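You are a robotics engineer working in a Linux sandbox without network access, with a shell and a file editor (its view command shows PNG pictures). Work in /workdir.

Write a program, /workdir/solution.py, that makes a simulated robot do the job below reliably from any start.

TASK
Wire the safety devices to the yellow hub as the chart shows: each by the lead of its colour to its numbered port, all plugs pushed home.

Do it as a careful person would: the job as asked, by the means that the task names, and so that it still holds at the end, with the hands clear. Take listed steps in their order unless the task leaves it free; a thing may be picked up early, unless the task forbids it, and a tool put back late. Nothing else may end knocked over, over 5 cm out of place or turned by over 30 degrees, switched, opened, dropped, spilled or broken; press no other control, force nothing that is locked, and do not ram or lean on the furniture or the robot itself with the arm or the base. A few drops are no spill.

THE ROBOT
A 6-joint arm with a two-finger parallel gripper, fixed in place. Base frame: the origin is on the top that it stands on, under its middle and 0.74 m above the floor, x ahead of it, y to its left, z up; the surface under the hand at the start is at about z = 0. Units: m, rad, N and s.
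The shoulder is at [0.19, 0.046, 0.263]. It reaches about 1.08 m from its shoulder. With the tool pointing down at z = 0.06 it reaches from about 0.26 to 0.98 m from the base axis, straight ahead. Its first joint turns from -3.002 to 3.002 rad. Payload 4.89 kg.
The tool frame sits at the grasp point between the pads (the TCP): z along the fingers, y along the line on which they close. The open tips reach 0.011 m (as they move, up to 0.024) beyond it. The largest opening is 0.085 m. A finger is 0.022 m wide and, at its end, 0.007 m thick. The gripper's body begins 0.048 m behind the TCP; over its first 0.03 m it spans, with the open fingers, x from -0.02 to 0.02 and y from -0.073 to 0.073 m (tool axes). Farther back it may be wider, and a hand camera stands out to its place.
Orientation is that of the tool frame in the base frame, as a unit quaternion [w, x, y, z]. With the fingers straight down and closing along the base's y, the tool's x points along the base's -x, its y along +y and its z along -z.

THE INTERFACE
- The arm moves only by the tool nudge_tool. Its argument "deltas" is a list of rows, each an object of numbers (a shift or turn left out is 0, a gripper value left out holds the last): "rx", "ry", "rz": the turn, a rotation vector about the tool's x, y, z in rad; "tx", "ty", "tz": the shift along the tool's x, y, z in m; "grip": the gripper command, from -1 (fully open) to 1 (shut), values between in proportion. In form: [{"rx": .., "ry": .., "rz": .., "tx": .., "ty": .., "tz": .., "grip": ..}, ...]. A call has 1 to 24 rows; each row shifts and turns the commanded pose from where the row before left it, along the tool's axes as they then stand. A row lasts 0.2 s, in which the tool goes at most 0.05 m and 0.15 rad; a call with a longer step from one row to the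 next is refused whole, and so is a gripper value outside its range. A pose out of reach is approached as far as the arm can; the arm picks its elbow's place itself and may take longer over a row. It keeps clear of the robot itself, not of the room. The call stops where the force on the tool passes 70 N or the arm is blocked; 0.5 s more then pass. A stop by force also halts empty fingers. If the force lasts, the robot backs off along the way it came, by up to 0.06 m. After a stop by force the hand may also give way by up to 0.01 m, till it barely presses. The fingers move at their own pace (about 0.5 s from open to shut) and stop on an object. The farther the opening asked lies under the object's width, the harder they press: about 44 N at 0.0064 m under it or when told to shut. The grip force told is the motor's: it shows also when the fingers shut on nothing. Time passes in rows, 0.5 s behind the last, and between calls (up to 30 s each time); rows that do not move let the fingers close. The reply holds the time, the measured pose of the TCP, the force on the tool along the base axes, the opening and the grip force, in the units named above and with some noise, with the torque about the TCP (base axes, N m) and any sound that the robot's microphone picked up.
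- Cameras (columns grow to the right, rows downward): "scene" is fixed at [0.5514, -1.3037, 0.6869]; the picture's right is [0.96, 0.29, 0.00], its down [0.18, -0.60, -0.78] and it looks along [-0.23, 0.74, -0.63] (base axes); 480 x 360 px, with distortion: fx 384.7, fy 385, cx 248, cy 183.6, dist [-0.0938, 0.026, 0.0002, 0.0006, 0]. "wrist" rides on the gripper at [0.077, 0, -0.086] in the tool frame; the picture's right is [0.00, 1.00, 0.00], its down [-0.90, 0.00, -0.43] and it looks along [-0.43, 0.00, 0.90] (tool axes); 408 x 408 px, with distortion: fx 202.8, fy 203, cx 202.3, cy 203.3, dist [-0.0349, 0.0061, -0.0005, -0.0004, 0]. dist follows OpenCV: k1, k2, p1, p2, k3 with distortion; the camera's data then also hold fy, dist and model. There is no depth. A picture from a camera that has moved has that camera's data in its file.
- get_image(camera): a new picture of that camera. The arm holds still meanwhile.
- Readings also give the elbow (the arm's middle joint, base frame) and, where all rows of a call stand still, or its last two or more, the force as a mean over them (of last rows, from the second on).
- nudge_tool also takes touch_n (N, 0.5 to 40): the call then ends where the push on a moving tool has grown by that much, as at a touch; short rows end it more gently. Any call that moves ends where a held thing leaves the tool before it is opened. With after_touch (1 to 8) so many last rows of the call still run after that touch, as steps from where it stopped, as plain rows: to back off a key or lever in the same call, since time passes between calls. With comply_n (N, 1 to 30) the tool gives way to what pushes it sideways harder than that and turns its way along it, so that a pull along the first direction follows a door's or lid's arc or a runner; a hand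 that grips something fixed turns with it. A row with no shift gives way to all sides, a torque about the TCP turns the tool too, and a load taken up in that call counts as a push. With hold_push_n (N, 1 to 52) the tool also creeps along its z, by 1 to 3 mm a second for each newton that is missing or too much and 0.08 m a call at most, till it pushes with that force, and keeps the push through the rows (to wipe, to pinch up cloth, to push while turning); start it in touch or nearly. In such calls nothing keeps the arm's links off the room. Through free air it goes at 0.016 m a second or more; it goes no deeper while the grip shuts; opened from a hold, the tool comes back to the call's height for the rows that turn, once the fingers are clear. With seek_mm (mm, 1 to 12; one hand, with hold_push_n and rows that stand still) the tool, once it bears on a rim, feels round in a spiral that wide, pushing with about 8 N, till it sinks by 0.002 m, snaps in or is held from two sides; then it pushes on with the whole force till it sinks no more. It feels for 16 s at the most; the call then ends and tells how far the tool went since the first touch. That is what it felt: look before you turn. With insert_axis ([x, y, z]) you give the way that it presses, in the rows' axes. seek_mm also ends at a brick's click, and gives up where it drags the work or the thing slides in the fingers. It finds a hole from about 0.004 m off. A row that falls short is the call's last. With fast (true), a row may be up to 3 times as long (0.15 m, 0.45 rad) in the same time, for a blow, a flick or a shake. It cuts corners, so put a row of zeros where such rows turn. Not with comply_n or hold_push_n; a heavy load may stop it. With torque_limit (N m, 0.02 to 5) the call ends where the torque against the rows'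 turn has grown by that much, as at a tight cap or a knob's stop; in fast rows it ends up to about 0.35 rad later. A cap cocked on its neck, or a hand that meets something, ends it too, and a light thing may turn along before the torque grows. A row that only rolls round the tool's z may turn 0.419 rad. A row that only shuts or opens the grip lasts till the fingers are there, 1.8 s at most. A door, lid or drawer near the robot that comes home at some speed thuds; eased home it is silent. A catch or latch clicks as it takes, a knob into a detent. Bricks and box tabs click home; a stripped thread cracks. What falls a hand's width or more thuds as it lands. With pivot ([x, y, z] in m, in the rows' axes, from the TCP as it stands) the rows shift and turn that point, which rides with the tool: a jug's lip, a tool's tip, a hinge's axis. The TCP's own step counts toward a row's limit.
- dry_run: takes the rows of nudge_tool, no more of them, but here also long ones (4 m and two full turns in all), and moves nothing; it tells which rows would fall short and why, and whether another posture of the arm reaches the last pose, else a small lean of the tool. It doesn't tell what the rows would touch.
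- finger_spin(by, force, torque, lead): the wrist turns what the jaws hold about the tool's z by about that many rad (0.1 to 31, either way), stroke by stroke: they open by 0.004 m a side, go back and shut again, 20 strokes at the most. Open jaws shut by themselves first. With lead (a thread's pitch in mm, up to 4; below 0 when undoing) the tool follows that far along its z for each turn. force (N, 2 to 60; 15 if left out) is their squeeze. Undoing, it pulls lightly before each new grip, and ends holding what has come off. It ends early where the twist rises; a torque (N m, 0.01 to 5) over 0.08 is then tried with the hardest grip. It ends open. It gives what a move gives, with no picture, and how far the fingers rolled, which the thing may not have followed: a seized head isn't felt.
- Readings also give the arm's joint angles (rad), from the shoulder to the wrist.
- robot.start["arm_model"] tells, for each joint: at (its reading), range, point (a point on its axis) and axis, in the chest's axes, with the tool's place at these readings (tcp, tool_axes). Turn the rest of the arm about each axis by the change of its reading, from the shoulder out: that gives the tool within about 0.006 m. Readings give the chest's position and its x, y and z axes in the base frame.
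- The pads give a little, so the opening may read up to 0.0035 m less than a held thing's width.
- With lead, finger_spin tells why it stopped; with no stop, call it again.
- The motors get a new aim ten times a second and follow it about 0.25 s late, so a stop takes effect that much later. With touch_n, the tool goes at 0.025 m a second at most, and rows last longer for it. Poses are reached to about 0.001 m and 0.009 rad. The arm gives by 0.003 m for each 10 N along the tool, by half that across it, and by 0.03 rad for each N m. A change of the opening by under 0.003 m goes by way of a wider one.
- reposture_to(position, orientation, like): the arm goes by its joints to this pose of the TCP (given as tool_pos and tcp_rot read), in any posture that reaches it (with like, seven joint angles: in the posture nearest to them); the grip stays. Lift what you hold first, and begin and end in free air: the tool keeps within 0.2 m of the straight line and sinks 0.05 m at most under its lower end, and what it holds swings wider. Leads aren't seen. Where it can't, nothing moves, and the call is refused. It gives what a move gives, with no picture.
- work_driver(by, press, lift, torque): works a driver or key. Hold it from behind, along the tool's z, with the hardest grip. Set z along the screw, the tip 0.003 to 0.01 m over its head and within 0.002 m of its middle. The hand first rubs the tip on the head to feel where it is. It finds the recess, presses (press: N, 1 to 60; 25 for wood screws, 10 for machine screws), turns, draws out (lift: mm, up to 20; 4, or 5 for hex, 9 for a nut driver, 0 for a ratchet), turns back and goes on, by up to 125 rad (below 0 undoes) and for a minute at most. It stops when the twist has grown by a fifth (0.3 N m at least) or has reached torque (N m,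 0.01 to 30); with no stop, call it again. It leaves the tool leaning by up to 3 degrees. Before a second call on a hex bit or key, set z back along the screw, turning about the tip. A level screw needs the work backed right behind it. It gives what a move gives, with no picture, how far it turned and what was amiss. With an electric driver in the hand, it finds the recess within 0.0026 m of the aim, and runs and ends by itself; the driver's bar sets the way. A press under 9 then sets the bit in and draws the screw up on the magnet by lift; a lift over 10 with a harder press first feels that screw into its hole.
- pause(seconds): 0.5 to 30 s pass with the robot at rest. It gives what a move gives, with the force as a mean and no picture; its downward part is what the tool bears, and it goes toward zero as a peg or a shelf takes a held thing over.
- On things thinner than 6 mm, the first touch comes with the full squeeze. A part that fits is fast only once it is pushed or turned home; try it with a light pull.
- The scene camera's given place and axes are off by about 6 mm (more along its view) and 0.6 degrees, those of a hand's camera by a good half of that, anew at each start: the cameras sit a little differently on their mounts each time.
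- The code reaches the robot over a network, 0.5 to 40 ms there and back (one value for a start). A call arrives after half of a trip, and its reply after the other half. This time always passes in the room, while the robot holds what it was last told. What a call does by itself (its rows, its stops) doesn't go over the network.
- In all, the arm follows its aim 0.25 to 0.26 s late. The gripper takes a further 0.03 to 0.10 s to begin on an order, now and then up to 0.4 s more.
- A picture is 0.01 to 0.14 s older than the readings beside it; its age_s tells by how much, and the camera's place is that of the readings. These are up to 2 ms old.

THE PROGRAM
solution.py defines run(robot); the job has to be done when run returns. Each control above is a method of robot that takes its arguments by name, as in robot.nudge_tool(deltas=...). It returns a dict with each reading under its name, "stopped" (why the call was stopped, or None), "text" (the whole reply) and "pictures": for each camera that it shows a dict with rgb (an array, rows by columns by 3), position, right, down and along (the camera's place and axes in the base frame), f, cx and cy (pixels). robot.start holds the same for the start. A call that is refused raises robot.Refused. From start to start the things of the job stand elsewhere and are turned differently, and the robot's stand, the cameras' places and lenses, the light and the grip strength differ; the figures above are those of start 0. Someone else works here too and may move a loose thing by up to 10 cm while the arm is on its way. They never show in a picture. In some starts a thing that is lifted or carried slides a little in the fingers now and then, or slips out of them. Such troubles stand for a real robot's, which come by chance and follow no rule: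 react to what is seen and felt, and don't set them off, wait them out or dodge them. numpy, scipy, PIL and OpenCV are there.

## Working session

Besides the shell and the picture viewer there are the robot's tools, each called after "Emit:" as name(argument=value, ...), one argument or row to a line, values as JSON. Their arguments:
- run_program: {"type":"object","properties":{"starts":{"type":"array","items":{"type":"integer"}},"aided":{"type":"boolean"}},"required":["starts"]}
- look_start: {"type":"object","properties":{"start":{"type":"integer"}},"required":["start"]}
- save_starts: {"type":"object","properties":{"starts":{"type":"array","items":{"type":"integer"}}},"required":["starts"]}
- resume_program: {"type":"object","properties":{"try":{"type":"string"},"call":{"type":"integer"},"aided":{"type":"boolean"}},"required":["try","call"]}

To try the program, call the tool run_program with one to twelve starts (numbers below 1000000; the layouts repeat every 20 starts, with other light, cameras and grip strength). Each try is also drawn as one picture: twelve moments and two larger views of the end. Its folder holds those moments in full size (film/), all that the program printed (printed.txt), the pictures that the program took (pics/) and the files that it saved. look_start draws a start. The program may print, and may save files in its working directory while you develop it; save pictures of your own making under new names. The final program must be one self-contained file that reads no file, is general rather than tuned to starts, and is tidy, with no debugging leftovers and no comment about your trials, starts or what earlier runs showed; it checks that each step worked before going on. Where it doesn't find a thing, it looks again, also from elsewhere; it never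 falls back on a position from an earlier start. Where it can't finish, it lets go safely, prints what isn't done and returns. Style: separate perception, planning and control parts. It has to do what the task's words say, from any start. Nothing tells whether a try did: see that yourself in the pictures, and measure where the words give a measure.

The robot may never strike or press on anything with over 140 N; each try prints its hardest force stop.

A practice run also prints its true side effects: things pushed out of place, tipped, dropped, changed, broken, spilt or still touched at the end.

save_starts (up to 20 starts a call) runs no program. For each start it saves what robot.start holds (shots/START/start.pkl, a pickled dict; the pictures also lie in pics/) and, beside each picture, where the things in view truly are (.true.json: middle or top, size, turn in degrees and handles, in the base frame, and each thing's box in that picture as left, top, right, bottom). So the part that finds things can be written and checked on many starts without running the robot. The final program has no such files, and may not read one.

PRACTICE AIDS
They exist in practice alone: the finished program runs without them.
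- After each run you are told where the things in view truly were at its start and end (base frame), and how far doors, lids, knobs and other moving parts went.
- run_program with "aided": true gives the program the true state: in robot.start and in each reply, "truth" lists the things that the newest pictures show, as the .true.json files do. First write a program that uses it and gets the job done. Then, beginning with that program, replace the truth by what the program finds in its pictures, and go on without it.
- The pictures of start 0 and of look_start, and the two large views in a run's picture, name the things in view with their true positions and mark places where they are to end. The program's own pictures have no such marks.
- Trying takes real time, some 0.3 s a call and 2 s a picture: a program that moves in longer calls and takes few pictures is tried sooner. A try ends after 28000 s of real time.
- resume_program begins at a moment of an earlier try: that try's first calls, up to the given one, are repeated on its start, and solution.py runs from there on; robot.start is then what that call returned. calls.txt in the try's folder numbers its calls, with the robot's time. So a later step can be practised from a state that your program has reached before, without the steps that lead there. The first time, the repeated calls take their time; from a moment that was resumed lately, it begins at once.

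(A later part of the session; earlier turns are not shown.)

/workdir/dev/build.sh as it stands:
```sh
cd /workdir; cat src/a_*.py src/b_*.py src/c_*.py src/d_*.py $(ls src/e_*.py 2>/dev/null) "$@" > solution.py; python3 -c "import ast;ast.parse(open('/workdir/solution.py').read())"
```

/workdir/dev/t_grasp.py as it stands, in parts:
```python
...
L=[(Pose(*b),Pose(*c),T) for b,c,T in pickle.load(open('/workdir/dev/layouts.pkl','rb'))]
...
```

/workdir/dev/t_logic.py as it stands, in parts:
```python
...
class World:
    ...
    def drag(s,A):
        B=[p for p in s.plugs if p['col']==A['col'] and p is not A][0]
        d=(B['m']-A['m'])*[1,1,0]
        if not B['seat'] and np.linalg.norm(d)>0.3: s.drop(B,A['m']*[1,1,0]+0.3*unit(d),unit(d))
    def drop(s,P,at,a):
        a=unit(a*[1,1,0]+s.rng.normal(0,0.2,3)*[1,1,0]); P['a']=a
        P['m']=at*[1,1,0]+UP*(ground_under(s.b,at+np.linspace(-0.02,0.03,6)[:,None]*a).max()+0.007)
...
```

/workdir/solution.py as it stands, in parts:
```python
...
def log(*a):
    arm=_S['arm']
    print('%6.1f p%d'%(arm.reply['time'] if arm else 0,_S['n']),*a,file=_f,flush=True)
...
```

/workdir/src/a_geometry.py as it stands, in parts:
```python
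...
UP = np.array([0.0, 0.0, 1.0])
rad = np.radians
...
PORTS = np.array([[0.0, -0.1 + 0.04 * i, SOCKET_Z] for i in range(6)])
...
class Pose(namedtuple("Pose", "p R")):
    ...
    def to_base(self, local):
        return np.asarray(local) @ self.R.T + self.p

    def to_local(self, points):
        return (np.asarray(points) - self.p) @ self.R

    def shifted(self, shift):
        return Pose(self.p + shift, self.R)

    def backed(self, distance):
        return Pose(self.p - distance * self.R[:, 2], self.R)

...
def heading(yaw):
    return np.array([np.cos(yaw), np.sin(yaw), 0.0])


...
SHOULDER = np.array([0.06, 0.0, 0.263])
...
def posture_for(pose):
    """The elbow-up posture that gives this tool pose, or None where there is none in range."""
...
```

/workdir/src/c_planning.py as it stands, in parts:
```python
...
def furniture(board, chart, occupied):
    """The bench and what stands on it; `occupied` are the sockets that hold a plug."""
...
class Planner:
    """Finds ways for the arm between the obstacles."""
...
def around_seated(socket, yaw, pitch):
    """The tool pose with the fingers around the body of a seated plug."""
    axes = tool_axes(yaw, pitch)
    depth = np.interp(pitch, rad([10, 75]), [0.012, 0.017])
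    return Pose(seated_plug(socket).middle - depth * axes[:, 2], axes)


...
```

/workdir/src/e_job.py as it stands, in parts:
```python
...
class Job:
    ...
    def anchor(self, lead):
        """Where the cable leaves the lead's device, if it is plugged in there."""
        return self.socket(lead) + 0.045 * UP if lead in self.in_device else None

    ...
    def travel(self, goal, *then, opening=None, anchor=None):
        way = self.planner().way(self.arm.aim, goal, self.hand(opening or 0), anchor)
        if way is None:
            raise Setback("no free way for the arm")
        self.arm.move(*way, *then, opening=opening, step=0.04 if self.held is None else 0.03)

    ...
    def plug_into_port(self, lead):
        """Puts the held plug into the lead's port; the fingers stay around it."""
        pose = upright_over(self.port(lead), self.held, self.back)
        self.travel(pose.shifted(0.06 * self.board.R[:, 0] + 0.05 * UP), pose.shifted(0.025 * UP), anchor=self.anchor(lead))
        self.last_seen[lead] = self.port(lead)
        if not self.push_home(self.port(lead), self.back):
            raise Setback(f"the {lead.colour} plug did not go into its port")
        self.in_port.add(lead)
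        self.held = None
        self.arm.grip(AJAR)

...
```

```bash
cd /workdir && cat > tmp/t3.py <<'EOF'
exec(open('/workdir/dev/t_grasp.py').read().split("if __name__")[0])
for s in range(20):
    b,c,T=L[s]; pl=Planner(b,furniture(b,c,[])); line=''
    for i in (0,1,5):
        for pitch in (85,60):
            r=[]
            for f in (0,0.03,0.06):
                po=posture_for(around_seated(b.to_base(PORTS[i]+[f,0,0.03+f*0.5]),b.yaw+np.pi,rad(pitch)).backed(0.003))
                r.append('----' if po is None else '%.2f'%po.joints[2])
            line+=' | '+' '.join(r)
    print(s,b.to_local(SHOULDER)[:2].round(2),line)
EOF
python3 tmp/t3.py
```

```text
0 [-0.23  0.51]  | 0.79 0.65 0.47 | 1.22 1.12 1.02 | 0.96 0.85 0.71 | 1.34 1.25 1.15 | 1.45 1.36 1.26 | 1.74 1.65 1.56
1 [-0.23  0.51]  | 0.76 0.62 0.43 | 1.20 1.11 1.00 | 0.94 0.83 0.69 | 1.33 1.24 1.14 | 1.43 1.34 1.24 | 1.72 1.64 1.55
2 [-0.18  0.51]  | 0.96 0.85 0.73 | 1.34 1.26 1.16 | 1.11 1.02 0.91 | 1.46 1.38 1.29 | 1.57 1.49 1.41 | 1.85 1.77 1.69
3 [-0.25  0.47]  | 0.90 0.78 0.63 | 1.30 1.21 1.10 | 1.05 0.95 0.82 | 1.41 1.32 1.22 | 1.49 1.39 1.30 | 1.77 1.68 1.59
4 [-0.23  0.51]  | 0.78 0.64 0.46 | 1.21 1.12 1.01 | 0.96 0.84 0.71 | 1.34 1.25 1.15 | 1.44 1.35 1.26 | 1.73 1.65 1.56
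5 [-0.25  0.47]  | 0.90 0.78 0.63 | 1.30 1.20 1.10 | 1.05 0.94 0.82 | 1.41 1.32 1.22 | 1.49 1.39 1.29 | 1.77 1.68 1.59
6 [-0.25  0.47]  | 0.89 0.76 0.60 | 1.29 1.19 1.08 | 1.04 0.93 0.80 | 1.40 1.31 1.21 | 1.47 1.38 1.28 | 1.76 1.67 1.58
7 [-0.25  0.47]  | 0.89 0.77 0.61 | 1.29 1.19 1.09 | 1.04 0.93 0.80 | 1.40 1.31 1.21 | 1.48 1.39 1.29 | 1.76 1.68 1.58
8 [-0.23  0.51]  | 0.77 0.63 0.44 | 1.21 1.11 1.00 | 0.95 0.83 0.69 | 1.33 1.24 1.14 | 1.43 1.34 1.25 | 1.73 1.64 1.55
9 [-0.25  0.47]  | 0.88 0.76 0.60 | 1.29 1.19 1.08 | 1.04 0.93 0.80 | 1.40 1.31 1.21 | 1.47 1.38 1.28 | 1.76 1.67 1.58
10 [-0.23  0.51]  | 0.79 0.65 0.47 | 1.22 1.12 1.02 | 0.96 0.85 0.71 | 1.34 1.25 1.15 | 1.45 1.36 1.26 | 1.74 1.65 1.56
11 [-0.25  0.47]  | 0.88 0.76 0.60 | 1.29 1.19 1.08 | 1.04 0.93 0.80 | 1.40 1.31 1.21 | 1.48 1.38 1.28 | 1.76 1.67 1.58
12 [-0.23  0.51]  | 0.80 0.66 0.49 | 1.23 1.13 1.03 | 0.97 0.86 0.73 | 1.35 1.26 1.16 | 1.46 1.37 1.27 | 1.75 1.66 1.57
13 [-0.28  0.45]  | 0.85 0.71 0.53 | 1.26 1.15 1.04 | 1.00 0.88 0.73 | 1.37 1.27 1.16 | 1.42 1.32 1.22 | 1.71 1.62 1.52
14 [-0.25  0.45]  | 0.96 0.84 0.70 | 1.34 1.24 1.14 | 1.10 0.99 0.87 | 1.45 1.36 1.26 | 1.51 1.42 1.33 | 1.80 1.71 1.61
15 [-0.26  0.52]  | 0.62 0.44 ---- | 1.11 1.01 0.89 | 0.83 0.69 0.52 | 1.25 1.15 1.04 | 1.35 1.25 1.15 | 1.65 1.56 1.47
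16 [-0.24  0.5 ]  | 0.78 0.64 0.45 | 1.21 1.12 1.01 | 0.95 0.84 0.70 | 1.34 1.24 1.14 | 1.43 1.34 1.24 | 1.73 1.64 1.55
17 [-0.27  0.47]  | 0.80 0.65 0.46 | 1.22 1.12 1.01 | 0.96 0.84 0.69 | 1.34 1.24 1.14 | 1.41 1.32 1.21 | 1.71 1.61 1.52
18 [-0.27  0.5 ]  | 0.64 0.46 ---- | 1.12 1.02 0.90 | 0.84 0.70 0.53 | 1.25 1.15 1.04 | 1.35 1.25 1.14 | 1.65 1.56 1.46
19 [-0.24  0.53]  | 0.58 0.38 ---- | 1.09 0.99 0.87 | 0.80 0.66 0.48 | 1.23 1.13 1.02 | 1.34 1.25 1.15 | 1.65 1.56 1.47
```

```bash
cd /workdir && python3 - <<'EOF'
p='src/e_job.py'; s=open(p).read()
s=s.replace('''        self.travel(pose.shifted(0.06 * self.board.R[:, 0] + 0.05 * UP), pose.shifted(0.025 * UP), anchor=self.anchor(lead))
''','''        entries = [pose.shifted(ahead * self.board.R[:, 0] + 0.05 * UP) for ahead in (0.05, 0.025, 0)]
        entry = next((entry for entry in entries if posture_for(entry) is not None), entries[-1])
        self.travel(entry, pose.shifted(0.025 * UP), anchor=self.anchor(lead))
''')
open(p,'w').write(s)
p='dev/t_logic.py'; s=open(p).read()
s=s.replace("        if not B['seat'] and np.linalg.norm(d)>0.3:","        if not B['seat'] and A['m'][2]>0.36: s.drop(B,A['m'],heading(s.b.yaw))\n        elif not B['seat'] and np.linalg.norm(d)>0.3:")
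open(p,'w').write(s)
EOF
(python3 dev/t_logic.py "range(0,20,2)" 0.003 > tmp/l0.txt 2>&1 & python3 dev/t_logic.py "range(1,20,2)" 0.003 > tmp/l1.txt 2>&1; wait); sed -e "s/'put down[^,}]*/P/g" tmp/l0.txt tmp/l1.txt | cut -c1-300 ; sh dev/build.sh dev/tail_log.py
```

```text
0 12 sim 532 real 10 pics 84 unreach 0 {'SETBACK the plug slipped out of the fingers': 2} done 6 6
2 12 sim 537 real 16 pics 84 unreach 0 {P, P} done 6 6
4 12 sim 496 real 9 pics 74 unreach 0 {} done 6 6
6 12 sim 515 real 20 pics 84 unreach 0 {P, P} done 6 6
8 12 sim 524 real 10 pics 79 unreach 0 {P} done 6 6
Traceback (most recent call last):
  File "<string>", line 1181, in views_from
  File "<string>", line 1177, in view_from
  File "<string>", line 1168, in travel
Setback: no free way for the arm
10 11 sim 810 real 14 pics 148 unreach 0 {'SETBACK the plug slipped out of the fingers': 1, 'lay out again': 6, 'SETBACK the purple plug did not go into its device': 1, P} 
12 12 sim 520 real 15 pics 89 unreach 0 {'SETBACK the plug slipped out of the fingers': 2, P} done 6 6
14 12 sim 538 real 23 pics 94 unreach 0 {P, 'SETBACK the plug slipped out of the fingers': 2, P} done 6 6
16 12 sim 503 real 11 pics 78 unreach 0 {'SETBACK the plug slipped out of the fingers': 1} done 6 6
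18 12 sim 551 real 17 pics 88 unreach 2 {P, 'SETBACK the plug slipped out of the fingers': 2} done 6 6
1 12 sim 524 real 10 pics 79 unreach 0 {'SETBACK the plug slipped out of the fingers': 1} done 6 6
3 12 sim 574 real 15 pics 94 unreach 0 {'SETBACK the plug slipped out of the fingers': 3, P} done 6 6
5 12 sim 1431 real 43 pics 290 unreach 0 {'SETBACK the plug slipped out of the fingers': 7, P, 'SETBACK the blue plug did not go into its port': 1, P, 'lay out again': 14} done 5 6
7 12 sim 1309 real 14 pics 269 unreach 0 {'lay out again': 16} done 5 6
9 12 sim 507 real 14 pics 79 unreach 0 {P} done 6 6
11 12 sim 495 real 10 pics 79 unreach 0 {'SETBACK the plug slipped out of the fingers': 1} done 6 6
13 12 sim 534 real 24 pics 89 unreach 0 {'SETBACK the plug slipped out of the fingers': 2, P} done 6 6
15 12 sim 1147 real 15 pics 229 unreach 2 {'lay out again': 11, 'SETBACK the plug slipped out of the fingers': 4} done 5 6
17 12 sim 555 real 14 pics 94 unreach 0 {'SETBACK the plug slipped out of the fingers': 4} done 6 6
19 12 sim 500 real 7 pics 74 unreach 3 {} done 6 6
```

Emit:
run_program(
  starts=[0,2,4,5,6,10,14,18],
  aided=true,
)

```text
start 0: the program ran to its end; ended at 533 s after 319 calls; force stops 0; side effects: none; picture: runs/011_start0/film.png
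truly, at the start (base frame, m): red lead middle [0.292, -0.932, 0.003]; red plug middle [0.406, -0.896, 0.007], turned 118.0 degrees; red plug middle [0.386, -0.858, 0.007], turned 118.0 degrees; green lead middle [0.289, -0.238, 0.003]; green plug middle [0.401, -0.264, 0.007], turned 78.0 degrees; green plug middle [0.41, -0.223, 0.007], turned 78.0 degrees; blue lead middle [0.102, -0.9, 0.003]; blue plug middle [0.216, -0.863, 0.007], turned 118.0 degrees; blue plug middle [0.196, -0.826, 0.007], turned 118.0 degrees; orange lead middle [0.303, -0.004, 0.003]; orange plug middle [0.394, -0.083, 0.007], turned 59.0 degrees; orange plug middle [0.415, -0.047, 0.007], turned 59.0 degrees; white lead middle [0.257, -0.74, 0.003]; white plug middle [0.372, -0.766, 0.007], turned 81.0 degrees; white plug middle [0.378, -0.725, 0.007], turned 81.0 degrees; purple lead middle [0.225, -0.161, 0.003]
truly, at the end (base frame, m): red lead middle [0.236, -0.629, 0.155]; red plug middle [0.292, -0.57, 0.055], turned 45.0 degrees; red plug middle [0.18, -0.677, 0.055], turned 87.0 degrees; green lead middle [0.186, -0.521, 0.11]; green plug middle [0.18, -0.61, 0.055], turned 90.0 degrees; green plug middle [0.291, -0.49, 0.055], turned 135.0 degrees; blue lead middle [0.192, -0.626, 0.115]; blue plug middle [0.291, -0.61, 0.055], turned 60.0 degrees; blue plug middle [0.18, -0.544, 0.055], turned 91.0 degrees; orange lead middle [0.195, -0.394, 0.119]; orange plug middle [0.18, -0.476, 0.055], turned 87.0 degrees; orange plug middle [0.291, -0.41, 0.055], turned 129.0 degrees; white lead middle [0.183, -0.505, 0.103]; white plug middle [0.291, -0.53, 0.055], turned 82.0 degrees; white plug middle [0.18, -0.409, 0.055], turned 89.0 degrees; purple lead middle [0.239, -0.387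, 0.156]
done 6 6

start 2: the program ran to its end; ended at 1578 s after 819 calls; force stops 3, the hardest at 70 N; side effects: none; picture: runs/011_start2/film.png
truly, at the start (base frame, m): red lead middle [0.085, -0.941, 0.003]; red plug middle [0.203, -0.956, 0.007], turned 93.0 degrees; red plug middle [0.201, -0.914, 0.007], turned 93.0 degrees; green lead middle [0.232, -0.299, 0.007]; green plug middle [0.347, -0.337, 0.007], turned 85.0 degrees; green plug middle [0.351, -0.295, 0.007], turned 85.0 degrees; blue lead middle [0.244, -0.798, 0.003]; blue plug middle [0.352, -0.759, 0.007], turned 110.0 degrees; blue plug middle [0.337, -0.719, 0.007], turned 110.0 degrees; orange lead middle [0.189, -0.041, 0.003]; orange plug middle [0.305, -0.072, 0.007], turned 85.0 degrees; orange plug middle [0.309, -0.03, 0.007], turned 85.0 degrees; white lead middle [0.092, -0.737, 0.003]; white plug middle [0.196, -0.782, 0.007], turned 63.0 degrees; white plug middle [0.215, -0.744, 0.007], turned 63.0 degrees; purple lead middle [0.23, -0.156, 0.003]
truly, at the end (base frame, m): red lead middle [0.23, -0.597, 0.077]; red plug middle [0.13, -0.677, 0.056], turned 139.0 degrees; red plug middle [0.241, -0.57, 0.055], turned -67.0 degrees; green lead middle [0.135, -0.513, 0.104]; green plug middle [0.13, -0.61, 0.055], turned 88.0 degrees; green plug middle [0.241, -0.49, 0.055], turned 135.0 degrees; blue lead middle [0.196, -0.484, 0.117]; blue plug middle [0.192, -0.463, 0.026], turned 142.0 degrees; blue plug middle [0.13, -0.544, 0.058], turned 92.0 degrees; orange lead middle [0.154, -0.404, 0.084]; orange plug middle [0.241, -0.41, 0.055], turned 40.0 degrees; orange plug middle [0.13, -0.477, 0.055], turned 44.0 degrees; white lead middle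 [0.138, -0.505, 0.116]; white plug middle [0.241, -0.53, 0.055], turned 138.0 degrees; white plug middle [0.13, -0.41, 0.055], turned 90.0 degrees; purple lead middle [0.209, -0.432, 0.081]
done 5 6

start 4: the program ran to its end; ended at 721 s after 401 calls; force stops 0; side effects: none; picture: runs/011_start4/film.png
truly, at the start (base frame, m): red lead middle [0.123, -0.878, 0.003]; red plug middle [0.21, -0.955, 0.007], turned 52.0 degrees; red plug middle [0.236, -0.922, 0.007], turned 52.0 degrees; green lead middle [0.135, -0.274, 0.003]; green plug middle [0.255, -0.262, 0.007], turned 109.0 degrees; green plug middle [0.242, -0.222, 0.007], turned 109.0 degrees; blue lead middle [0.282, -0.773, 0.003]; blue plug middle [0.392, -0.821, 0.007], turned 77.0 degrees; blue plug middle [0.402, -0.78, 0.007], turned 77.0 degrees; orange lead middle [0.212, -0.063, 0.005]; orange plug middle [0.322, -0.02, 0.007], turned -72.0 degrees; orange plug middle [0.311, -0.004, 0.009], turned -53.0 degrees; white lead middle [0.295, -0.727, 0.008]; white plug middle [0.409, -0.692, 0.007], turned 118.0 degrees; white plug middle [0.389, -0.655, 0.007], turned 118.0 degrees; purple lead middle [0.251, -0.155, 0.003]
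truly, at the end (base frame, m): red lead middle [0.234, -0.625, 0.156]; red plug middle [0.291, -0.57, 0.055], turned 64.0 degrees; red plug middle [0.179, -0.677, 0.055], turned 89.0 degrees; green lead middle [0.179, -0.521, 0.101]; green plug middle [0.179, -0.61, 0.055], turned 90.0 degrees; green plug middle [0.29, -0.49, 0.055], turned 90.0 degrees; blue lead middle [0.191, -0.628, 0.107]; blue plug middle [0.29, -0.61, 0.055], turned 50.0 degrees; blue plug middle [0.179, -0.544, 0.055], turned 91.0 degrees; orange lead middle [0.207, -0.467, 0.081]; orange plug middle [0.29, -0.41, 0.055], turned 86.0 degrees; orange plug middle [0.179, -0.476, 0.055], turned -90.0 degrees; white lead middle [0.183, -0.497, 0.101]; white plug middle [0.29, -0.53, 0.055], turned 48.0 degrees; white plug middle [0.179, -0.409, 0.055], turned 90.0 degrees; purple lead middle [0.199, -0.425, 0.144]
done 6 6

start 5: the program ran to its end; ended at 1435 s after 1019 calls; force stops 2, the hardest at 70 N; side effects: sb purple lead a on the floor; sb purple lead b on the floor; picture: runs/011_start5/film.png
truly, at the start (base frame, m): red lead middle [0.73, -0.578, 0.003]; red plug middle [0.82, -0.499, 0.007], turned 141.0 degrees; red plug middle [0.787, -0.473, 0.007], turned 141.0 degrees; green lead middle [0.318, -0.037, 0.003]; green plug middle [0.41, 0.04, 0.007], turned 140.0 degrees; green plug middle [0.378, 0.067, 0.007], turned 140.0 degrees; blue lead middle [0.774, -0.441, 0.005]; blue plug middle [0.884, -0.391, 0.007], turned 124.0 degrees; blue plug middle [0.86, -0.357, 0.007], turned 128.0 degrees; orange lead middle [0.269, 0.107, 0.003]; orange plug middle [0.342, 0.202, 0.007], turned 152.0 degrees; orange plug middle [0.305, 0.222, 0.007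], turned 152.0 degrees; white lead middle [0.788, -0.368, 0.003]; white plug middle [0.845, -0.26, 0.007], turned 163.0 degrees; white plug middle [0.804, -0.25, 0.007], turned 162.0 degrees; purple lead middle [0.369, 0.047, 0.004]
truly, at the end (base frame, m): red lead middle [0.598, -0.278, 0.155]; red plug middle [0.609, -0.197, 0.056], turned 89.0 degrees; red plug middle [0.606, -0.352, 0.055], turned 136.0 degrees; green lead middle [0.494, -0.232, 0.091]; green plug middle [0.558, -0.304, 0.055], turned 135.0 degrees; green plug middle [0.552, -0.141, 0.055], turned 135.0 degrees; blue lead middle [0.578, -0.305, 0.114]; blue plug middle [0.637, -0.225, 0.055], turned 93.0 degrees; blue plug middle [0.511, -0.257, 0.055], turned 136.0 degrees; orange lead middle [0.432, -0.143, 0.147]; orange plug middle [0.464, -0.209, 0.057], turned 135.0 degrees; orange plug middle [0.496, -0.084, 0.055], turned 180.0 degrees; white lead middle [0.487, -0.226, 0.123]; white plug middle [0.58, -0.169, 0.055], turned 134.0 degrees; white plug middle [0.416, -0.163, 0.055], turned 135.0 degrees; purple lead middle [0.584, 0.267, -0.736]
done 5 5

start 6: the program ran to its end; ended at 696 s after 384 calls; force stops 0; side effects: none; picture: runs/011_start6/film.png
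truly, at the start (base frame, m): red lead middle [0.834, -0.476, 0.003]; red plug middle [0.949, -0.452, 0.007], turned 114.0 degrees; red plug middle [0.936, -0.412, 0.007], turned 113.0 degrees; green lead middle [0.396, 0.006, 0.007]; green plug middle [0.496, 0.09, 0.007], turned 163.0 degrees; green plug middle [0.448, 0.056, 0.007], turned 157.0 degrees; blue lead middle [0.746, -0.519, 0.006]; blue plug middle [0.825, -0.429, 0.007], turned 148.0 degrees; blue plug middle [0.792, -0.409, 0.008], turned 148.0 degrees; orange lead middle [0.188, -0.011, 0.003]; orange plug middle [0.233, 0.1, 0.007], turned 168.0 degrees; orange plug middle [0.192, 0.109, 0.007], turned 168.0 degrees; white lead middle [0.785, -0.396, 0.003]; white plug middle [0.852, -0.297, 0.007], turned 156.0 degrees; white plug middle [0.814, -0.28, 0.007], turned 156.0 degrees; purple lead middle [0.289, -0.004, 0.003]
truly, at the end (base frame, m): red lead middle [0.555, -0.288, 0.107]; red plug middle [0.61, -0.196, 0.055], turned 1.0 degrees; red plug middle [0.607, -0.351, 0.055], turned 135.0 degrees; green lead middle [0.571, -0.261, 0.101]; green plug middle [0.552, -0.141, 0.058], turned -45.0 degrees; green plug middle [0.558, -0.304, 0.055], turned 89.0 degrees; blue lead middle [0.538, -0.214, 0.069]; blue plug middle [0.512, -0.257, 0.055], turned 92.0 degrees; blue plug middle [0.637, -0.225, 0.055], turned -134.0 degrees; orange lead middle [0.42, -0.15, 0.091]; orange plug middle [0.496, -0.084, 0.055], turned 90.0 degrees; orange plug middle [0.464, -0.21, 0.055], turned 136.0 degrees; white lead middle [0.487, -0.228, 0.109]; white plug middle [0.581, -0.169, 0.055], turned 152.0 degrees; white plug middle [0.417, -0.162, 0.055], turned 135.0 degrees; purple lead middle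 [0.423, -0.143, 0.105]
done 6 6

start 10: the program ran to its end; ended at 689 s after 398 calls; force stops 0; side effects: none; picture: runs/011_start10/film.png
truly, at the start (base frame, m): red lead middle [0.196, -0.983, 0.003]; red plug middle [0.315, -0.987, 0.007], turned 98.0 degrees; red plug middle [0.309, -0.946, 0.007], turned 98.0 degrees; green lead middle [0.287, -0.335, 0.015]; green plug middle [0.401, -0.344, 0.007], turned 126.0 degrees; green plug middle [0.377, -0.31, 0.007], turned 127.0 degrees; blue lead middle [0.308, -0.786, 0.003]; blue plug middle [0.414, -0.735, 0.007], turned 119.0 degrees; blue plug middle [0.393, -0.698, 0.007], turned 119.0 degrees; orange lead middle [0.265, -0.097, 0.003]; orange plug middle [0.385, -0.095, 0.007], turned 101.0 degrees; orange plug middle [0.378, -0.054, 0.007], turned 101.0 degrees; white lead middle [0.124, -0.765, 0.003]; white plug middle [0.228, -0.794, 0.007], turned 80.0 degrees; white plug middle [0.236, -0.753, 0.007], turned 80.0 degrees; purple lead middle [0.246, -0.191, 0.003]
truly, at the end (base frame, m): red lead middle [0.228, -0.62, 0.154]; red plug middle [0.291, -0.57, 0.056], turned 44.0 degrees; red plug middle [0.179, -0.677, 0.055], turned 72.0 degrees; green lead middle [0.203, -0.498, 0.086]; green plug middle [0.179, -0.61, 0.055], turned 89.0 degrees; green plug middle [0.29, -0.489, 0.055], turned -179.0 degrees; blue lead middle [0.196, -0.628, 0.114]; blue plug middle [0.29, -0.61, 0.055], turned 44.0 degrees; blue plug middle [0.179, -0.543, 0.055], turned 88.0 degrees; orange lead middle [0.198, -0.389, 0.107]; orange plug middle [0.179, -0.476, 0.055], turned 89.0 degrees; orange plug middle [0.291, -0.409, 0.055], turned 111.0 degrees; white lead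 middle [0.206, -0.499, 0.15]; white plug middle [0.292, -0.53, 0.055], turned 66.0 degrees; white plug middle [0.179, -0.41, 0.056], turned 93.0 degrees; purple lead middle [0.222, -0.411, 0.154]
done 6 6

start 14: the program ran to its end; ended at 892 s after 466 calls; force stops 0; side effects: none; picture: runs/011_start14/film.png
truly, at the start (base frame, m): red lead middle [0.826, -0.508, 0.003]; red plug middle [0.934, -0.457, 0.007], turned 125.0 degrees; red plug middle [0.91, -0.423, 0.007], turned 125.0 degrees; green lead middle [0.23, -0.11, 0.003]; green plug middle [0.343, -0.07, 0.007], turned 120.0 degrees; green plug middle [0.322, -0.033, 0.007], turned 120.0 degrees; blue lead middle [0.801, -0.353, 0.003]; blue plug middle [0.828, -0.247, 0.007], turned 159.0 degrees; blue plug middle [0.789, -0.232, 0.007], turned 159.0 degrees; orange lead middle [0.17, 0.052, 0.003]; orange plug middle [0.243, 0.147, 0.007], turned 152.0 degrees; orange plug middle [0.206, 0.166, 0.007], turned 152.0 degrees; white lead middle [0.662, -0.44, 0.003]; white plug middle [0.767, -0.381, 0.007], turned 130.0 degrees; white plug middle [0.74, -0.349, 0.007], turned 130.0 degrees; purple lead middle [0.397, 0.02, 0.003]
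truly, at the end (base frame, m): red lead middle [0.612, -0.278, 0.156]; red plug middle [0.61, -0.196, 0.055], turned 94.0 degrees; red plug middle [0.606, -0.351, 0.055], turned 134.0 degrees; green lead middle [0.5, -0.217, 0.086]; green plug middle [0.552, -0.141, 0.055], turned 4.0 degrees; green plug middle [0.559, -0.304, 0.055], turned 133.0 degrees; blue lead middle [0.591, -0.303, 0.101]; blue plug middle [0.637, -0.225, 0.055], turned 95.0 degrees; blue plug middle [0.512, -0.257, 0.055], turned 135.0 degrees; orange lead middle [0.463, -0.158, 0.085]; orange plug middle [0.496, -0.084, 0.055], turned 69.0 degrees; orange plug middle [0.465, -0.209, 0.055], turned 134.0 degrees; white lead middle [0.5, -0.194, 0.16]; white plug middle [0.582, -0.168, 0.055], turned 117.0 degrees; white plug middle [0.418, -0.162, 0.056], turned 135.0 degrees; purple lead middle [0.445, -0.058, 0.111]
done 6 6

start 18: the program ran to its end; ended at 1182 s after 641 calls; force stops 1, the hardest at 70 N; side effects: none; picture: runs/011_start18/film.png
truly, at the start (base frame, m): red lead middle [0.255, -0.957, 0.003]; red plug middle [0.374, -0.966, 0.007], turned 96.0 degrees; red plug middle [0.369, -0.924, 0.007], turned 96.0 degrees; green lead middle [0.086, -0.277, 0.003]; green plug middle [0.206, -0.274, 0.007], turned 101.0 degrees; green plug middle [0.197, -0.233, 0.007], turned 101.0 degrees; blue lead middle [0.137, -0.865, 0.003]; blue plug middle [0.255, -0.884, 0.007], turned 89.0 degrees; blue plug middle [0.256, -0.842, 0.007], turned 89.0 degrees; orange lead middle [0.157, -0.096, 0.003]; orange plug middle [0.276, -0.08, 0.007], turned 107.0 degrees; orange plug middle [0.263, -0.04, 0.007], turned 107.0 degrees; white lead middle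 [0.304, -0.745, 0.003]; white plug middle [0.423, -0.746, 0.007], turned 96.0 degrees; white plug middle [0.418, -0.704, 0.007], turned 97.0 degrees; purple lead middle [0.268, -0.158, 0.003]
truly, at the end (base frame, m): red lead middle [0.232, -0.622, 0.154]; red plug middle [0.292, -0.57, 0.055], turned 33.0 degrees; red plug middle [0.18, -0.678, 0.055], turned 72.0 degrees; green lead middle [0.183, -0.511, 0.096]; green plug middle [0.18, -0.61, 0.055], turned 91.0 degrees; green plug middle [0.292, -0.49, 0.055], turned 90.0 degrees; blue lead middle [0.194, -0.626, 0.113]; blue plug middle [0.292, -0.61, 0.055], turned 48.0 degrees; blue plug middle [0.18, -0.544, 0.055], turned 90.0 degrees; orange lead middle [0.202, -0.391, 0.12]; orange plug middle [0.292, -0.41, 0.055], turned -71.0 degrees; orange plug middle [0.18, -0.476, 0.055], turned -88.0 degrees; white lead middle [0.227, -0.484, 0.163]; white plug middle [0.292, -0.53, 0.055], turned 107.0 degrees; white plug middle [0.18, -0.41, 0.056], turned -9.0 degrees; purple lead middle [0.239, -0.402, 0.15]
done 6 6
```

```bash
cd /workdir && for s in 0 2 4 5 6 10 14 18; do echo "## $s: $(grep -c 'pushed OK' runs/011_start$s/log.txt) ok, $(grep -c 'pushed NO' runs/011_start$s/log.txt) no"; grep -e SETBACK -e 'lay out' -e 'put down' runs/011_start$s/log.txt | sed -e 's/^ *[0-9.]* p[0-9]* //' -e 's/put down.*/put down/' | cut -c1-70 | sort | uniq -c | sort -rn; done
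```

```text
## 0: 18 ok, 0 no
## 2: 21 ok, 21 no
      7 SETBACK the fingers did not get around the seated red plug
      6 put down
      4 SETBACK the fingers did not get around the white plug
      2 SETBACK the seated plug did not come out
      2 SETBACK the purple plug did not go into its device
      2 SETBACK the plug fell over at the socket
      2 SETBACK the fingers did not get around the red plug
      1 SETBACK the red plug is not where it seemed to be
      1 SETBACK the red plug is no longer where it was seen
      1 SETBACK the red plug did not go into its port
      1 SETBACK the purple plug did not go into its port
## 4: 18 ok, 2 no
      2 SETBACK the fingers did not get around the red plug
      1 put down
      1 SETBACK the fingers did not get around the orange plug
## 5: 15 ok, 1 no
     18 SETBACK no purple plug was found that can be gripped
      2 SETBACK the fingers did not get around the green plug
      1 put down
      1 SETBACK the plug is no longer between the fingers
## 6: 18 ok, 3 no
      2 put down
      1 SETBACK the plug slipped out of the fingers
      1 SETBACK the green plug did not go into its port
## 10: 19 ok, 0 no
      3 SETBACK the fingers did not get around the purple plug
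## 14: 19 ok, 3 no
      3 put down
      1 SETBACK the fingers did not get around the white plug
      1 SETBACK the fingers did not get around the red plug
      1 SETBACK the fingers did not get around the green plug
## 18: 21 ok, 3 no
      4 SETBACK the white plug is not where it seemed to be
      3 put down
      3 SETBACK the white plug is no longer where it was seen
      1 SETBACK the white plug did not go into its device
      1 SETBACK the plug slipped out of the fingers
      1 SETBACK the plug is no longer between the fingers
```

```bash
cd /workdir && cat > dev/brief.sh <<'EOF'
#!/bin/sh
# brief.sh run start from to [width]
awk -v a=${3:-0} -v b=${4:-99999} '$1>=a && $1<=b' /workdir/runs/$1_start$2/log.txt | grep -v -e ' chart ' -e ' pulled ' | sed -e 's/  */ /g' -e 's/; the commanded pose is.*\[/ [/' -e 's/the tool went since the first touch://' -e 's/stopped in //' | cut -c1-${5:-130}
EOF
dev/brief.sh 011 6 40 700 | grep -v -e ' see ' -e ' == ' | cut -c1-110
```

```text
 49.1 p16 hov green | 60 230 7 y22 s0 q0.78 (e -0.3 -0.7 0.3 s0) last 0.76
 52.4 p16 grasp 0.8 s85 r-0 m5.0 w29 off [-0.6 0.5 -0. ] [ 0.9 -0.4 0.3]
 77.8 p17 * [1.4, 2.1, 9.0]
 77.8 p17 pushed NO [ 2.9 -1.3 6.3] [ 0.4 -0.1 -1.5] 0 0.0138 [' [0.0022, 0.0006, -0.0015]']
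 97.7 p18 * [1.2, 1.3, 6.5]
 97.7 p18 pushed NO [0.3 4.9 7.8] [-0.2 -0.2 -0.8] 0 0.0144 [' [-0.0029, 0.0039, -0.0007]']
 99.2 p18 SETBACK the green plug did not go into its port
 107.6 p18 put down [0.105 0.0501 0.0098]
 123.5 p23 hov green | 105 48 7 y85 s-0 q0.84 (e 0.4 -1.1 0.3 s0) last 0.83
 126.7 p23 grasp 0.5 s85 r-0 m5.0 w29 off [-0.4 -0. -0.5] [-0.4 -0.6 -1.1]
 145.4 p24 pushed OK [ 0.7 0.6 -14.3] [ 0.6 0.1 -0.8] 1 0.0145 
 153.2 p24 * heard: pop [0.3, -0.4, 0.2]
 162.5 p25 pushed OK [ -0.5 -0.1 -11.7] [ 0.3 0.5 -2.8] 3 0.0144 
 178.9 p30 hov green | 54 -91 23 y-5 s41 q0.74 (e -0.3 -1.4 0.1 s43) last 0.70
 182.1 p30 grasp 0.7 s55 r-0 m8.0 w29 off [ 0.5 -0. -0.1] [-0.2 0.2 -0.8]
 194.5 p31 pushed OK [ 1.7 -0.1 -13.8] [ 0.5 0. -0.9] 1 0.0144 
 208.8 p36 hov white | 79 -265 6 y20 s0 q0.84 (e -0.6 -0.7 0.3 s0) last 0.83
 212.0 p36 grasp 0.4 s85 r-0 m5.0 w29 off [ 0.9 -0.3 -0.4] [ 0.5 0.4 -0.6]
 226.0 p37 pushed OK [ 1.1 -0.2 -14.8] [-0.1 0.4 -1. ] 1 0.0141 
 233.3 p37 * heard: pop [-0.9, 0.0, -1.1]
 242.4 p38 pushed OK [ 0.5 0.4 -12.1] [ 0.5 -0.2 -1.8] 1 0.0145 
 258.1 p43 hov white | 49 -162 17 y-41 s29 q0.81 (e 1.1 -0.2 1.3 s23) last 0.75
 261.3 p43 grasp 0.3 s65 r-0 m5.0 w29 off [ 0.5 -0.1 0.1] [ 0.1 0.5 -0.2]
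 274.8 p44 pushed OK [ 2.2 0.1 -16. ] [-1.1 -0.1 -0.2] 6 0.0153 
 280.8 p44 * heard: thud [0.8, 0.4, -0.5]
 291.2 p49 hov blue | 17 -312 6 y-71 s0 q0.86 (e -1.0 0.1 0.3 s0) last 0.86
 294.5 p49 grasp 0.4 s85 r0 m5.0 w29 off [ 0.7 0.2 -0.5] [ 0.5 0.6 -0.4]
 309.2 p50 pushed OK [ -0.1 -0.2 -13.8] [-0.2 -0.4 -1.2] 1 0.0143 
 316.7 p50 * heard: pop [-0.7, 1.0, -0.5]
 319.0 p50 * [13.2, 19.1, -17.3]
 327.5 p51 pushed OK [ 1.2 0.1 -12.3] [-1.4 0.3 -1.4] 4 0.0146 
 344.9 p56 hov blue | 86 -66 17 y-22 s24 q0.83 (e -0.7 -0.3 0.1 s27) last 0.78
 348.1 p56 grasp 0.2 s65 r-0 m11.0 w29 off [-0. -0.2 -0.8] [ 0.6 -0.5 0.1]
 360.9 p57 pushed OK [ 1.2 0.2 -13.7] [-0.8 0. -0.8] 3 0.0142 
 379.2 p62 hov orange | -82 448 7 y33 s0 q0.85 (e -0.3 -1.7 0.3 s0) last 0.76
 382.5 p62 grasp 3.1 s135 r-0 m4.0 w23 off [-0.3 -0.4 0.1] [ 0.6 0.4 -0.1]
 389.5 p62 put down [0.0995 0.3597 0.0101]
 403.2 p67 hov orange | 99 360 9 y27 s7 q0.85 (e 0.0 -1.1 0.3 s9) last 0.86
 406.4 p67 grasp 0.2 s85 r-0 m5.0 w29 off [0.2 0.2 0.6] [ 0.9 -1. 0.2]
 421.3 p68 pushed OK [ 0.4 0.3 -14.7] [ 0.5 0.3 -1.4] 2 0.0138 
 428.6 p68 * heard: pop [0.1, -0.1, -0.8]
 437.9 p69 pushed OK [ -0.2 0.6 -12. ] [ 0.5 0.3 -2.3] 0 0.0146 
 451.5 p74 hov orange | -48 303 15 y60 s6 q0.85 (e -0.7 -0.6 1.0 s12) last 0.85
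 454.7 p74 grasp 0.6 s75 r7 m6.0 w29 off [-0.1 1.2 0.2] [ 0. -0.2 -0.2]
 456.7 p74 * row 3: the held thing left the tool [0.2, 0.9, 0.1]
 456.7 p74 SETBACK the plug slipped out of the fingers
 471.8 p79 hov orange | -45 307 9 y66 s-6 q0.84 (e -0.1 -0.8 0.9 s-2) last 0.84
 474.9 p79 grasp 0.6 s75 r-0 m5.0 w29 off [-0.8 0.2 0. ] [ 0.1 0.7 -0.5]
 491.6 p80 pushed OK [ 3.6 0. -14.4] [-0.4 -0.1 0.1] 4 0.0144 
 507.4 p85 hov red | 72 -441 7 y-21 s-7 q0.83 (e -0.6 -0.2 1.1 s0) last 0.82
 510.7 p85 grasp 1.3 s65 r-0 m4.0 w29 off [-0.2 0.6 -0.6] [ 0.7 0. -0.6]
 528.7 p86 pushed NO [ 5.2 -0.3 -11.2] [-1. 0.5 -0.6] 6 0.0143 [' [0.0042, 0.0038, -0.0089]']
 542.7 p86 pushed OK [ 0.3 -0.1 -4.9] 0.0141 
 549.2 p86 * heard: pop [0.0, -0.9, 0.2]
 559.6 p87 pushed OK [ -0.6 0.1 -12.3] [ 1. -0.4 -1.9] 3 0.014 
 575.4 p92 hov red | -33 -245 6 y-59 s0 q0.89 (e -0.5 -0.6 0.3 s1) last 0.88
 578.6 p92 grasp 0.4 s85 r0 m5.0 w29 off [0.1 0.1 1. ] [-0.3 0.7 0.2]
 595.6 p93 pushed OK [ 1. 0.7 -14.6] [ 0.5 -0. -0.3] 0 0.0139 
 610.6 p98 hov purple | 22 326 7 y-2 s-0 q0.84 last 0.83
 613.9 p98 grasp 1.5 s85 r7 m4.0 w29 off [ 0.3 0.6 -0.1] [ 0.5 -0.3 0.1]
 636.0 p99 pushed OK [ 0.1 1. -15.3] 0.0145 
 643.3 p99 * heard: pop [0.1, 1.1, -0.7]
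 652.6 p100 pushed OK [ 0.4 0.4 -12.1] 0.0143 
 670.2 p105 hov purple | 58 148 12 y9 s13 q0.84 last 0.86
 673.5 p105 grasp 0.5 s85 r-0 m5.0 w29 off [ 0.2 -0.6 0.3] [-0.6 0.2 0.1]
 687.9 p106 pushed OK [ 1.4 0.1 -14.7] 0.014 
 695.5 p109 seat blue port 0.88 2.5
 695.5 p109 seat orange port 0.88 1.0
 695.5 p109 seat red port 0.86 -0.5
 695.5 p109 seat purple port 0.77 1.5
 695.5 p109 seat white port 0.86 0.5
 695.5 p109 seat green port 0.85 4.5
 695.5 p109 seat blue socket 0.76 3.0
 695.5 p109 seat orange socket 0.84 1.5
 695.5 p109 seat red socket 0.9 0.5
 695.5 p109 seat purple socket 0.85 1.5
 695.5 p109 seat white socket 0.86 -0.5
 695.5 p109 seat green socket 0.81 -0.5
```

```bash
cd /workdir && ls -la && ls runs | tail -30 && wc -l src/* && cat dev/build.sh dev/brief.sh dev/tail_log.py
```

```text
total 116
drwxr-xr-x  9 agent agent  4096 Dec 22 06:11 .
drwxr-xr-x 22 root  root   4096 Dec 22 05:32 ..
drwxr-xr-x  3 agent agent  4096 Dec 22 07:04 dev
drwxr-xr-x  2 agent agent  4096 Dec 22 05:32 pics
drwxr-xr-x 33 agent agent  4096 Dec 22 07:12 runs
drwxr-xr-x 22 agent agent  4096 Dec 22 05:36 shots
-rw-r--r--  1 agent agent 79782 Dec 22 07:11 solution.py
drwxr-xr-x  2 agent agent  4096 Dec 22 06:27 src
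drwxr-xr-x  3 agent agent  4096 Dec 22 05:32 start0
drwxr-xr-x  3 agent agent  4096 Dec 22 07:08 tmp
003_start0
004_start0
005_start0
006_start7
007_start0
008_start0
009_start0
009_start1
009_start10
009_start11
009_start2
009_start3
009_start4
009_start5
009_start6
009_start7
009_start8
009_start9
010_start0
010_start1
010_start3
010_start7
011_start0
011_start10
011_start14
011_start18
011_start2
011_start4
011_start5
011_start6
  173 src/a_geometry.py
  536 src/b_perception.py
  301 src/c_planning.py
  100 src/d_control.py
  460 src/e_job.py
 1570 total
cd /workdir; cat src/a_*.py src/b_*.py src/c_*.py src/d_*.py $(ls src/e_*.py 2>/dev/null) "$@" > solution.py; python3 -c "import ast;ast.parse(open('/workdir/solution.py').read())"
#!/bin/sh
# brief.sh run start from to [width]
awk -v a=${3:-0} -v b=${4:-99999} '$1>=a && $1<=b' /workdir/runs/$1_start$2/log.txt | grep -v -e ' chart ' -e ' pulled ' | sed -e 's/  */ /g' -e 's/; the commanded pose is.*\[/ [/' -e 's/the tool went since the first touch://' -e 's/stopped in //' | cut -c1-${5:-130}

import pickle as _pk
np.set_printoptions(precision=4,suppress=True,linewidth=250,legacy='1.25')
_f=open('log.txt','a'); _S={'n':0,'truth':None,'arm':None,'calls':0,'pic':None}
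def log(*a):
    arm=_S['arm']
    print('%6.1f p%d'%(arm.reply['time'] if arm else 0,_S['n']),*a,file=_f,flush=True)
_init=Arm.__init__
class _Rb:
    def __init__(self,r): self.r=r; self.start=r.start; self.Refused=r.Refused
    def nudge_tool(self,**k): return self.r.nudge_tool(**k)
    def get_image(self,camera):
        o=self.r.get_image(camera=camera); _S['n']+=1; _S['truth']=o.get('truth'); _S['pic']=o['pictures'][camera]; return o
def _init2(self,robot): _init(self,_Rb(robot))
Arm.__init__=_init2
_pic=Arm.picture
def _picture(self,camera='wrist'):
    v=_pic(self,camera); v.n=_S['n']; pic=dict(_S['pic']); pic['position']=v.eye.p
    _pk.dump(dict(pic=pic,truth=_S['truth'],tool=tuple(self.pose),time=self.reply['time'],opening=self.opening),open('v%03d.pkl'%_S['n'],'wb'))
    return v
Arm.picture=_picture
_note=Arm.note
def _note2(self,reply,commanded=None):
    _S['arm']=self
    r=_note(self,reply,commanded)
    h=[l for l in reply['text'].splitlines() if l.startswith('heard') and l!='heard: snap']
    st=reply['stopped'] or ''
    if h or (st and 'sank' not in st) or np.linalg.norm(reply['wrist_force'])>6 and not st: log('   *',*h,st[:80],reply['wrist_force'])
    return r
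Arm.note=_note2
def _tp(colour):
    return [t for t in _S['truth'] or [] if t['name']==colour+' plug']
def log_plugs(job,lead,views,plugs,last=None):
    _pk.dump((tuple(job.board),tuple(job.chart),job.mount),open('cal.pk','wb'))
    s=''
    for p in plugs:
        c=p.tip-0.0275*p.axis; T=[t for t in _tp(lead.colour) if np.linalg.norm(t['centre']-c)<0.02]
        s+=' | %d %d %d y%.0f s%.0f q%.2f'%(*job.board.to_local(p.middle)*1000,np.degrees((p.numbers[3]-job.board.yaw+np.pi)%(2*np.pi)-np.pi),np.degrees(p.numbers[4]),p.quality)
        for t in T[:1]: s+=' (e %.1f %.1f %.1f s%d)'%(*(c-t['centre'])*1000,90-t['tilt'])
    if not plugs and _tp(lead.colour): s+=' truth '+str([(job.board.to_local(t['centre']).round(3),t['tilt']) for t in _tp(lead.colour)])
    log('see' if len(views)<3 else 'hov',lead.colour,s,'' if last is None else 'last %.2f'%last)
def log_grasp(job,g,pose):
    a=g.plug.axis@g.pose.R
    log('grasp %.1f s%.0f%s r%.0f m%.1f w%.0f'%(g.cost,np.degrees(np.arccos(a[2])),'f' if a[0]>0 else '',np.degrees(np.arcsin(g.pose.R[2,1])),g.margin*1000,g.opening*1000),'off',(job.arm.pose.to_local(pose.p)*1000).round(1),job.arm.force)
def log_held(job):
    v=job.view(); a=job.arm; h=job.held; c=a.pose.to_base(h.tip-0.0275*h.axis)
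    T=[t for t in _S['truth'] or [] if 'plug' in t['name'] and np.linalg.norm(t['centre']-c)<0.015]
    _S['held']=[((job.board.R.T@(t['centre']-c)*1000).round(1),t['tilt']) for t in T]
    _pk.dump(tuple(h),open('held%03d.pk'%v.n,'wb'))
def log_push(job,pose,snapped):
    a=job.arm
    log('pushed','OK' if snapped else 'NO',(job.board.R.T@(a.pose.p-pose.p)*1000).round(1),*[x for t in _S.get('held',[]) for x in t],a.opening,'' if snapped else [l for l in a.reply['text'].splitlines() if 'first touch' in l])
    _S['held']=[]
```

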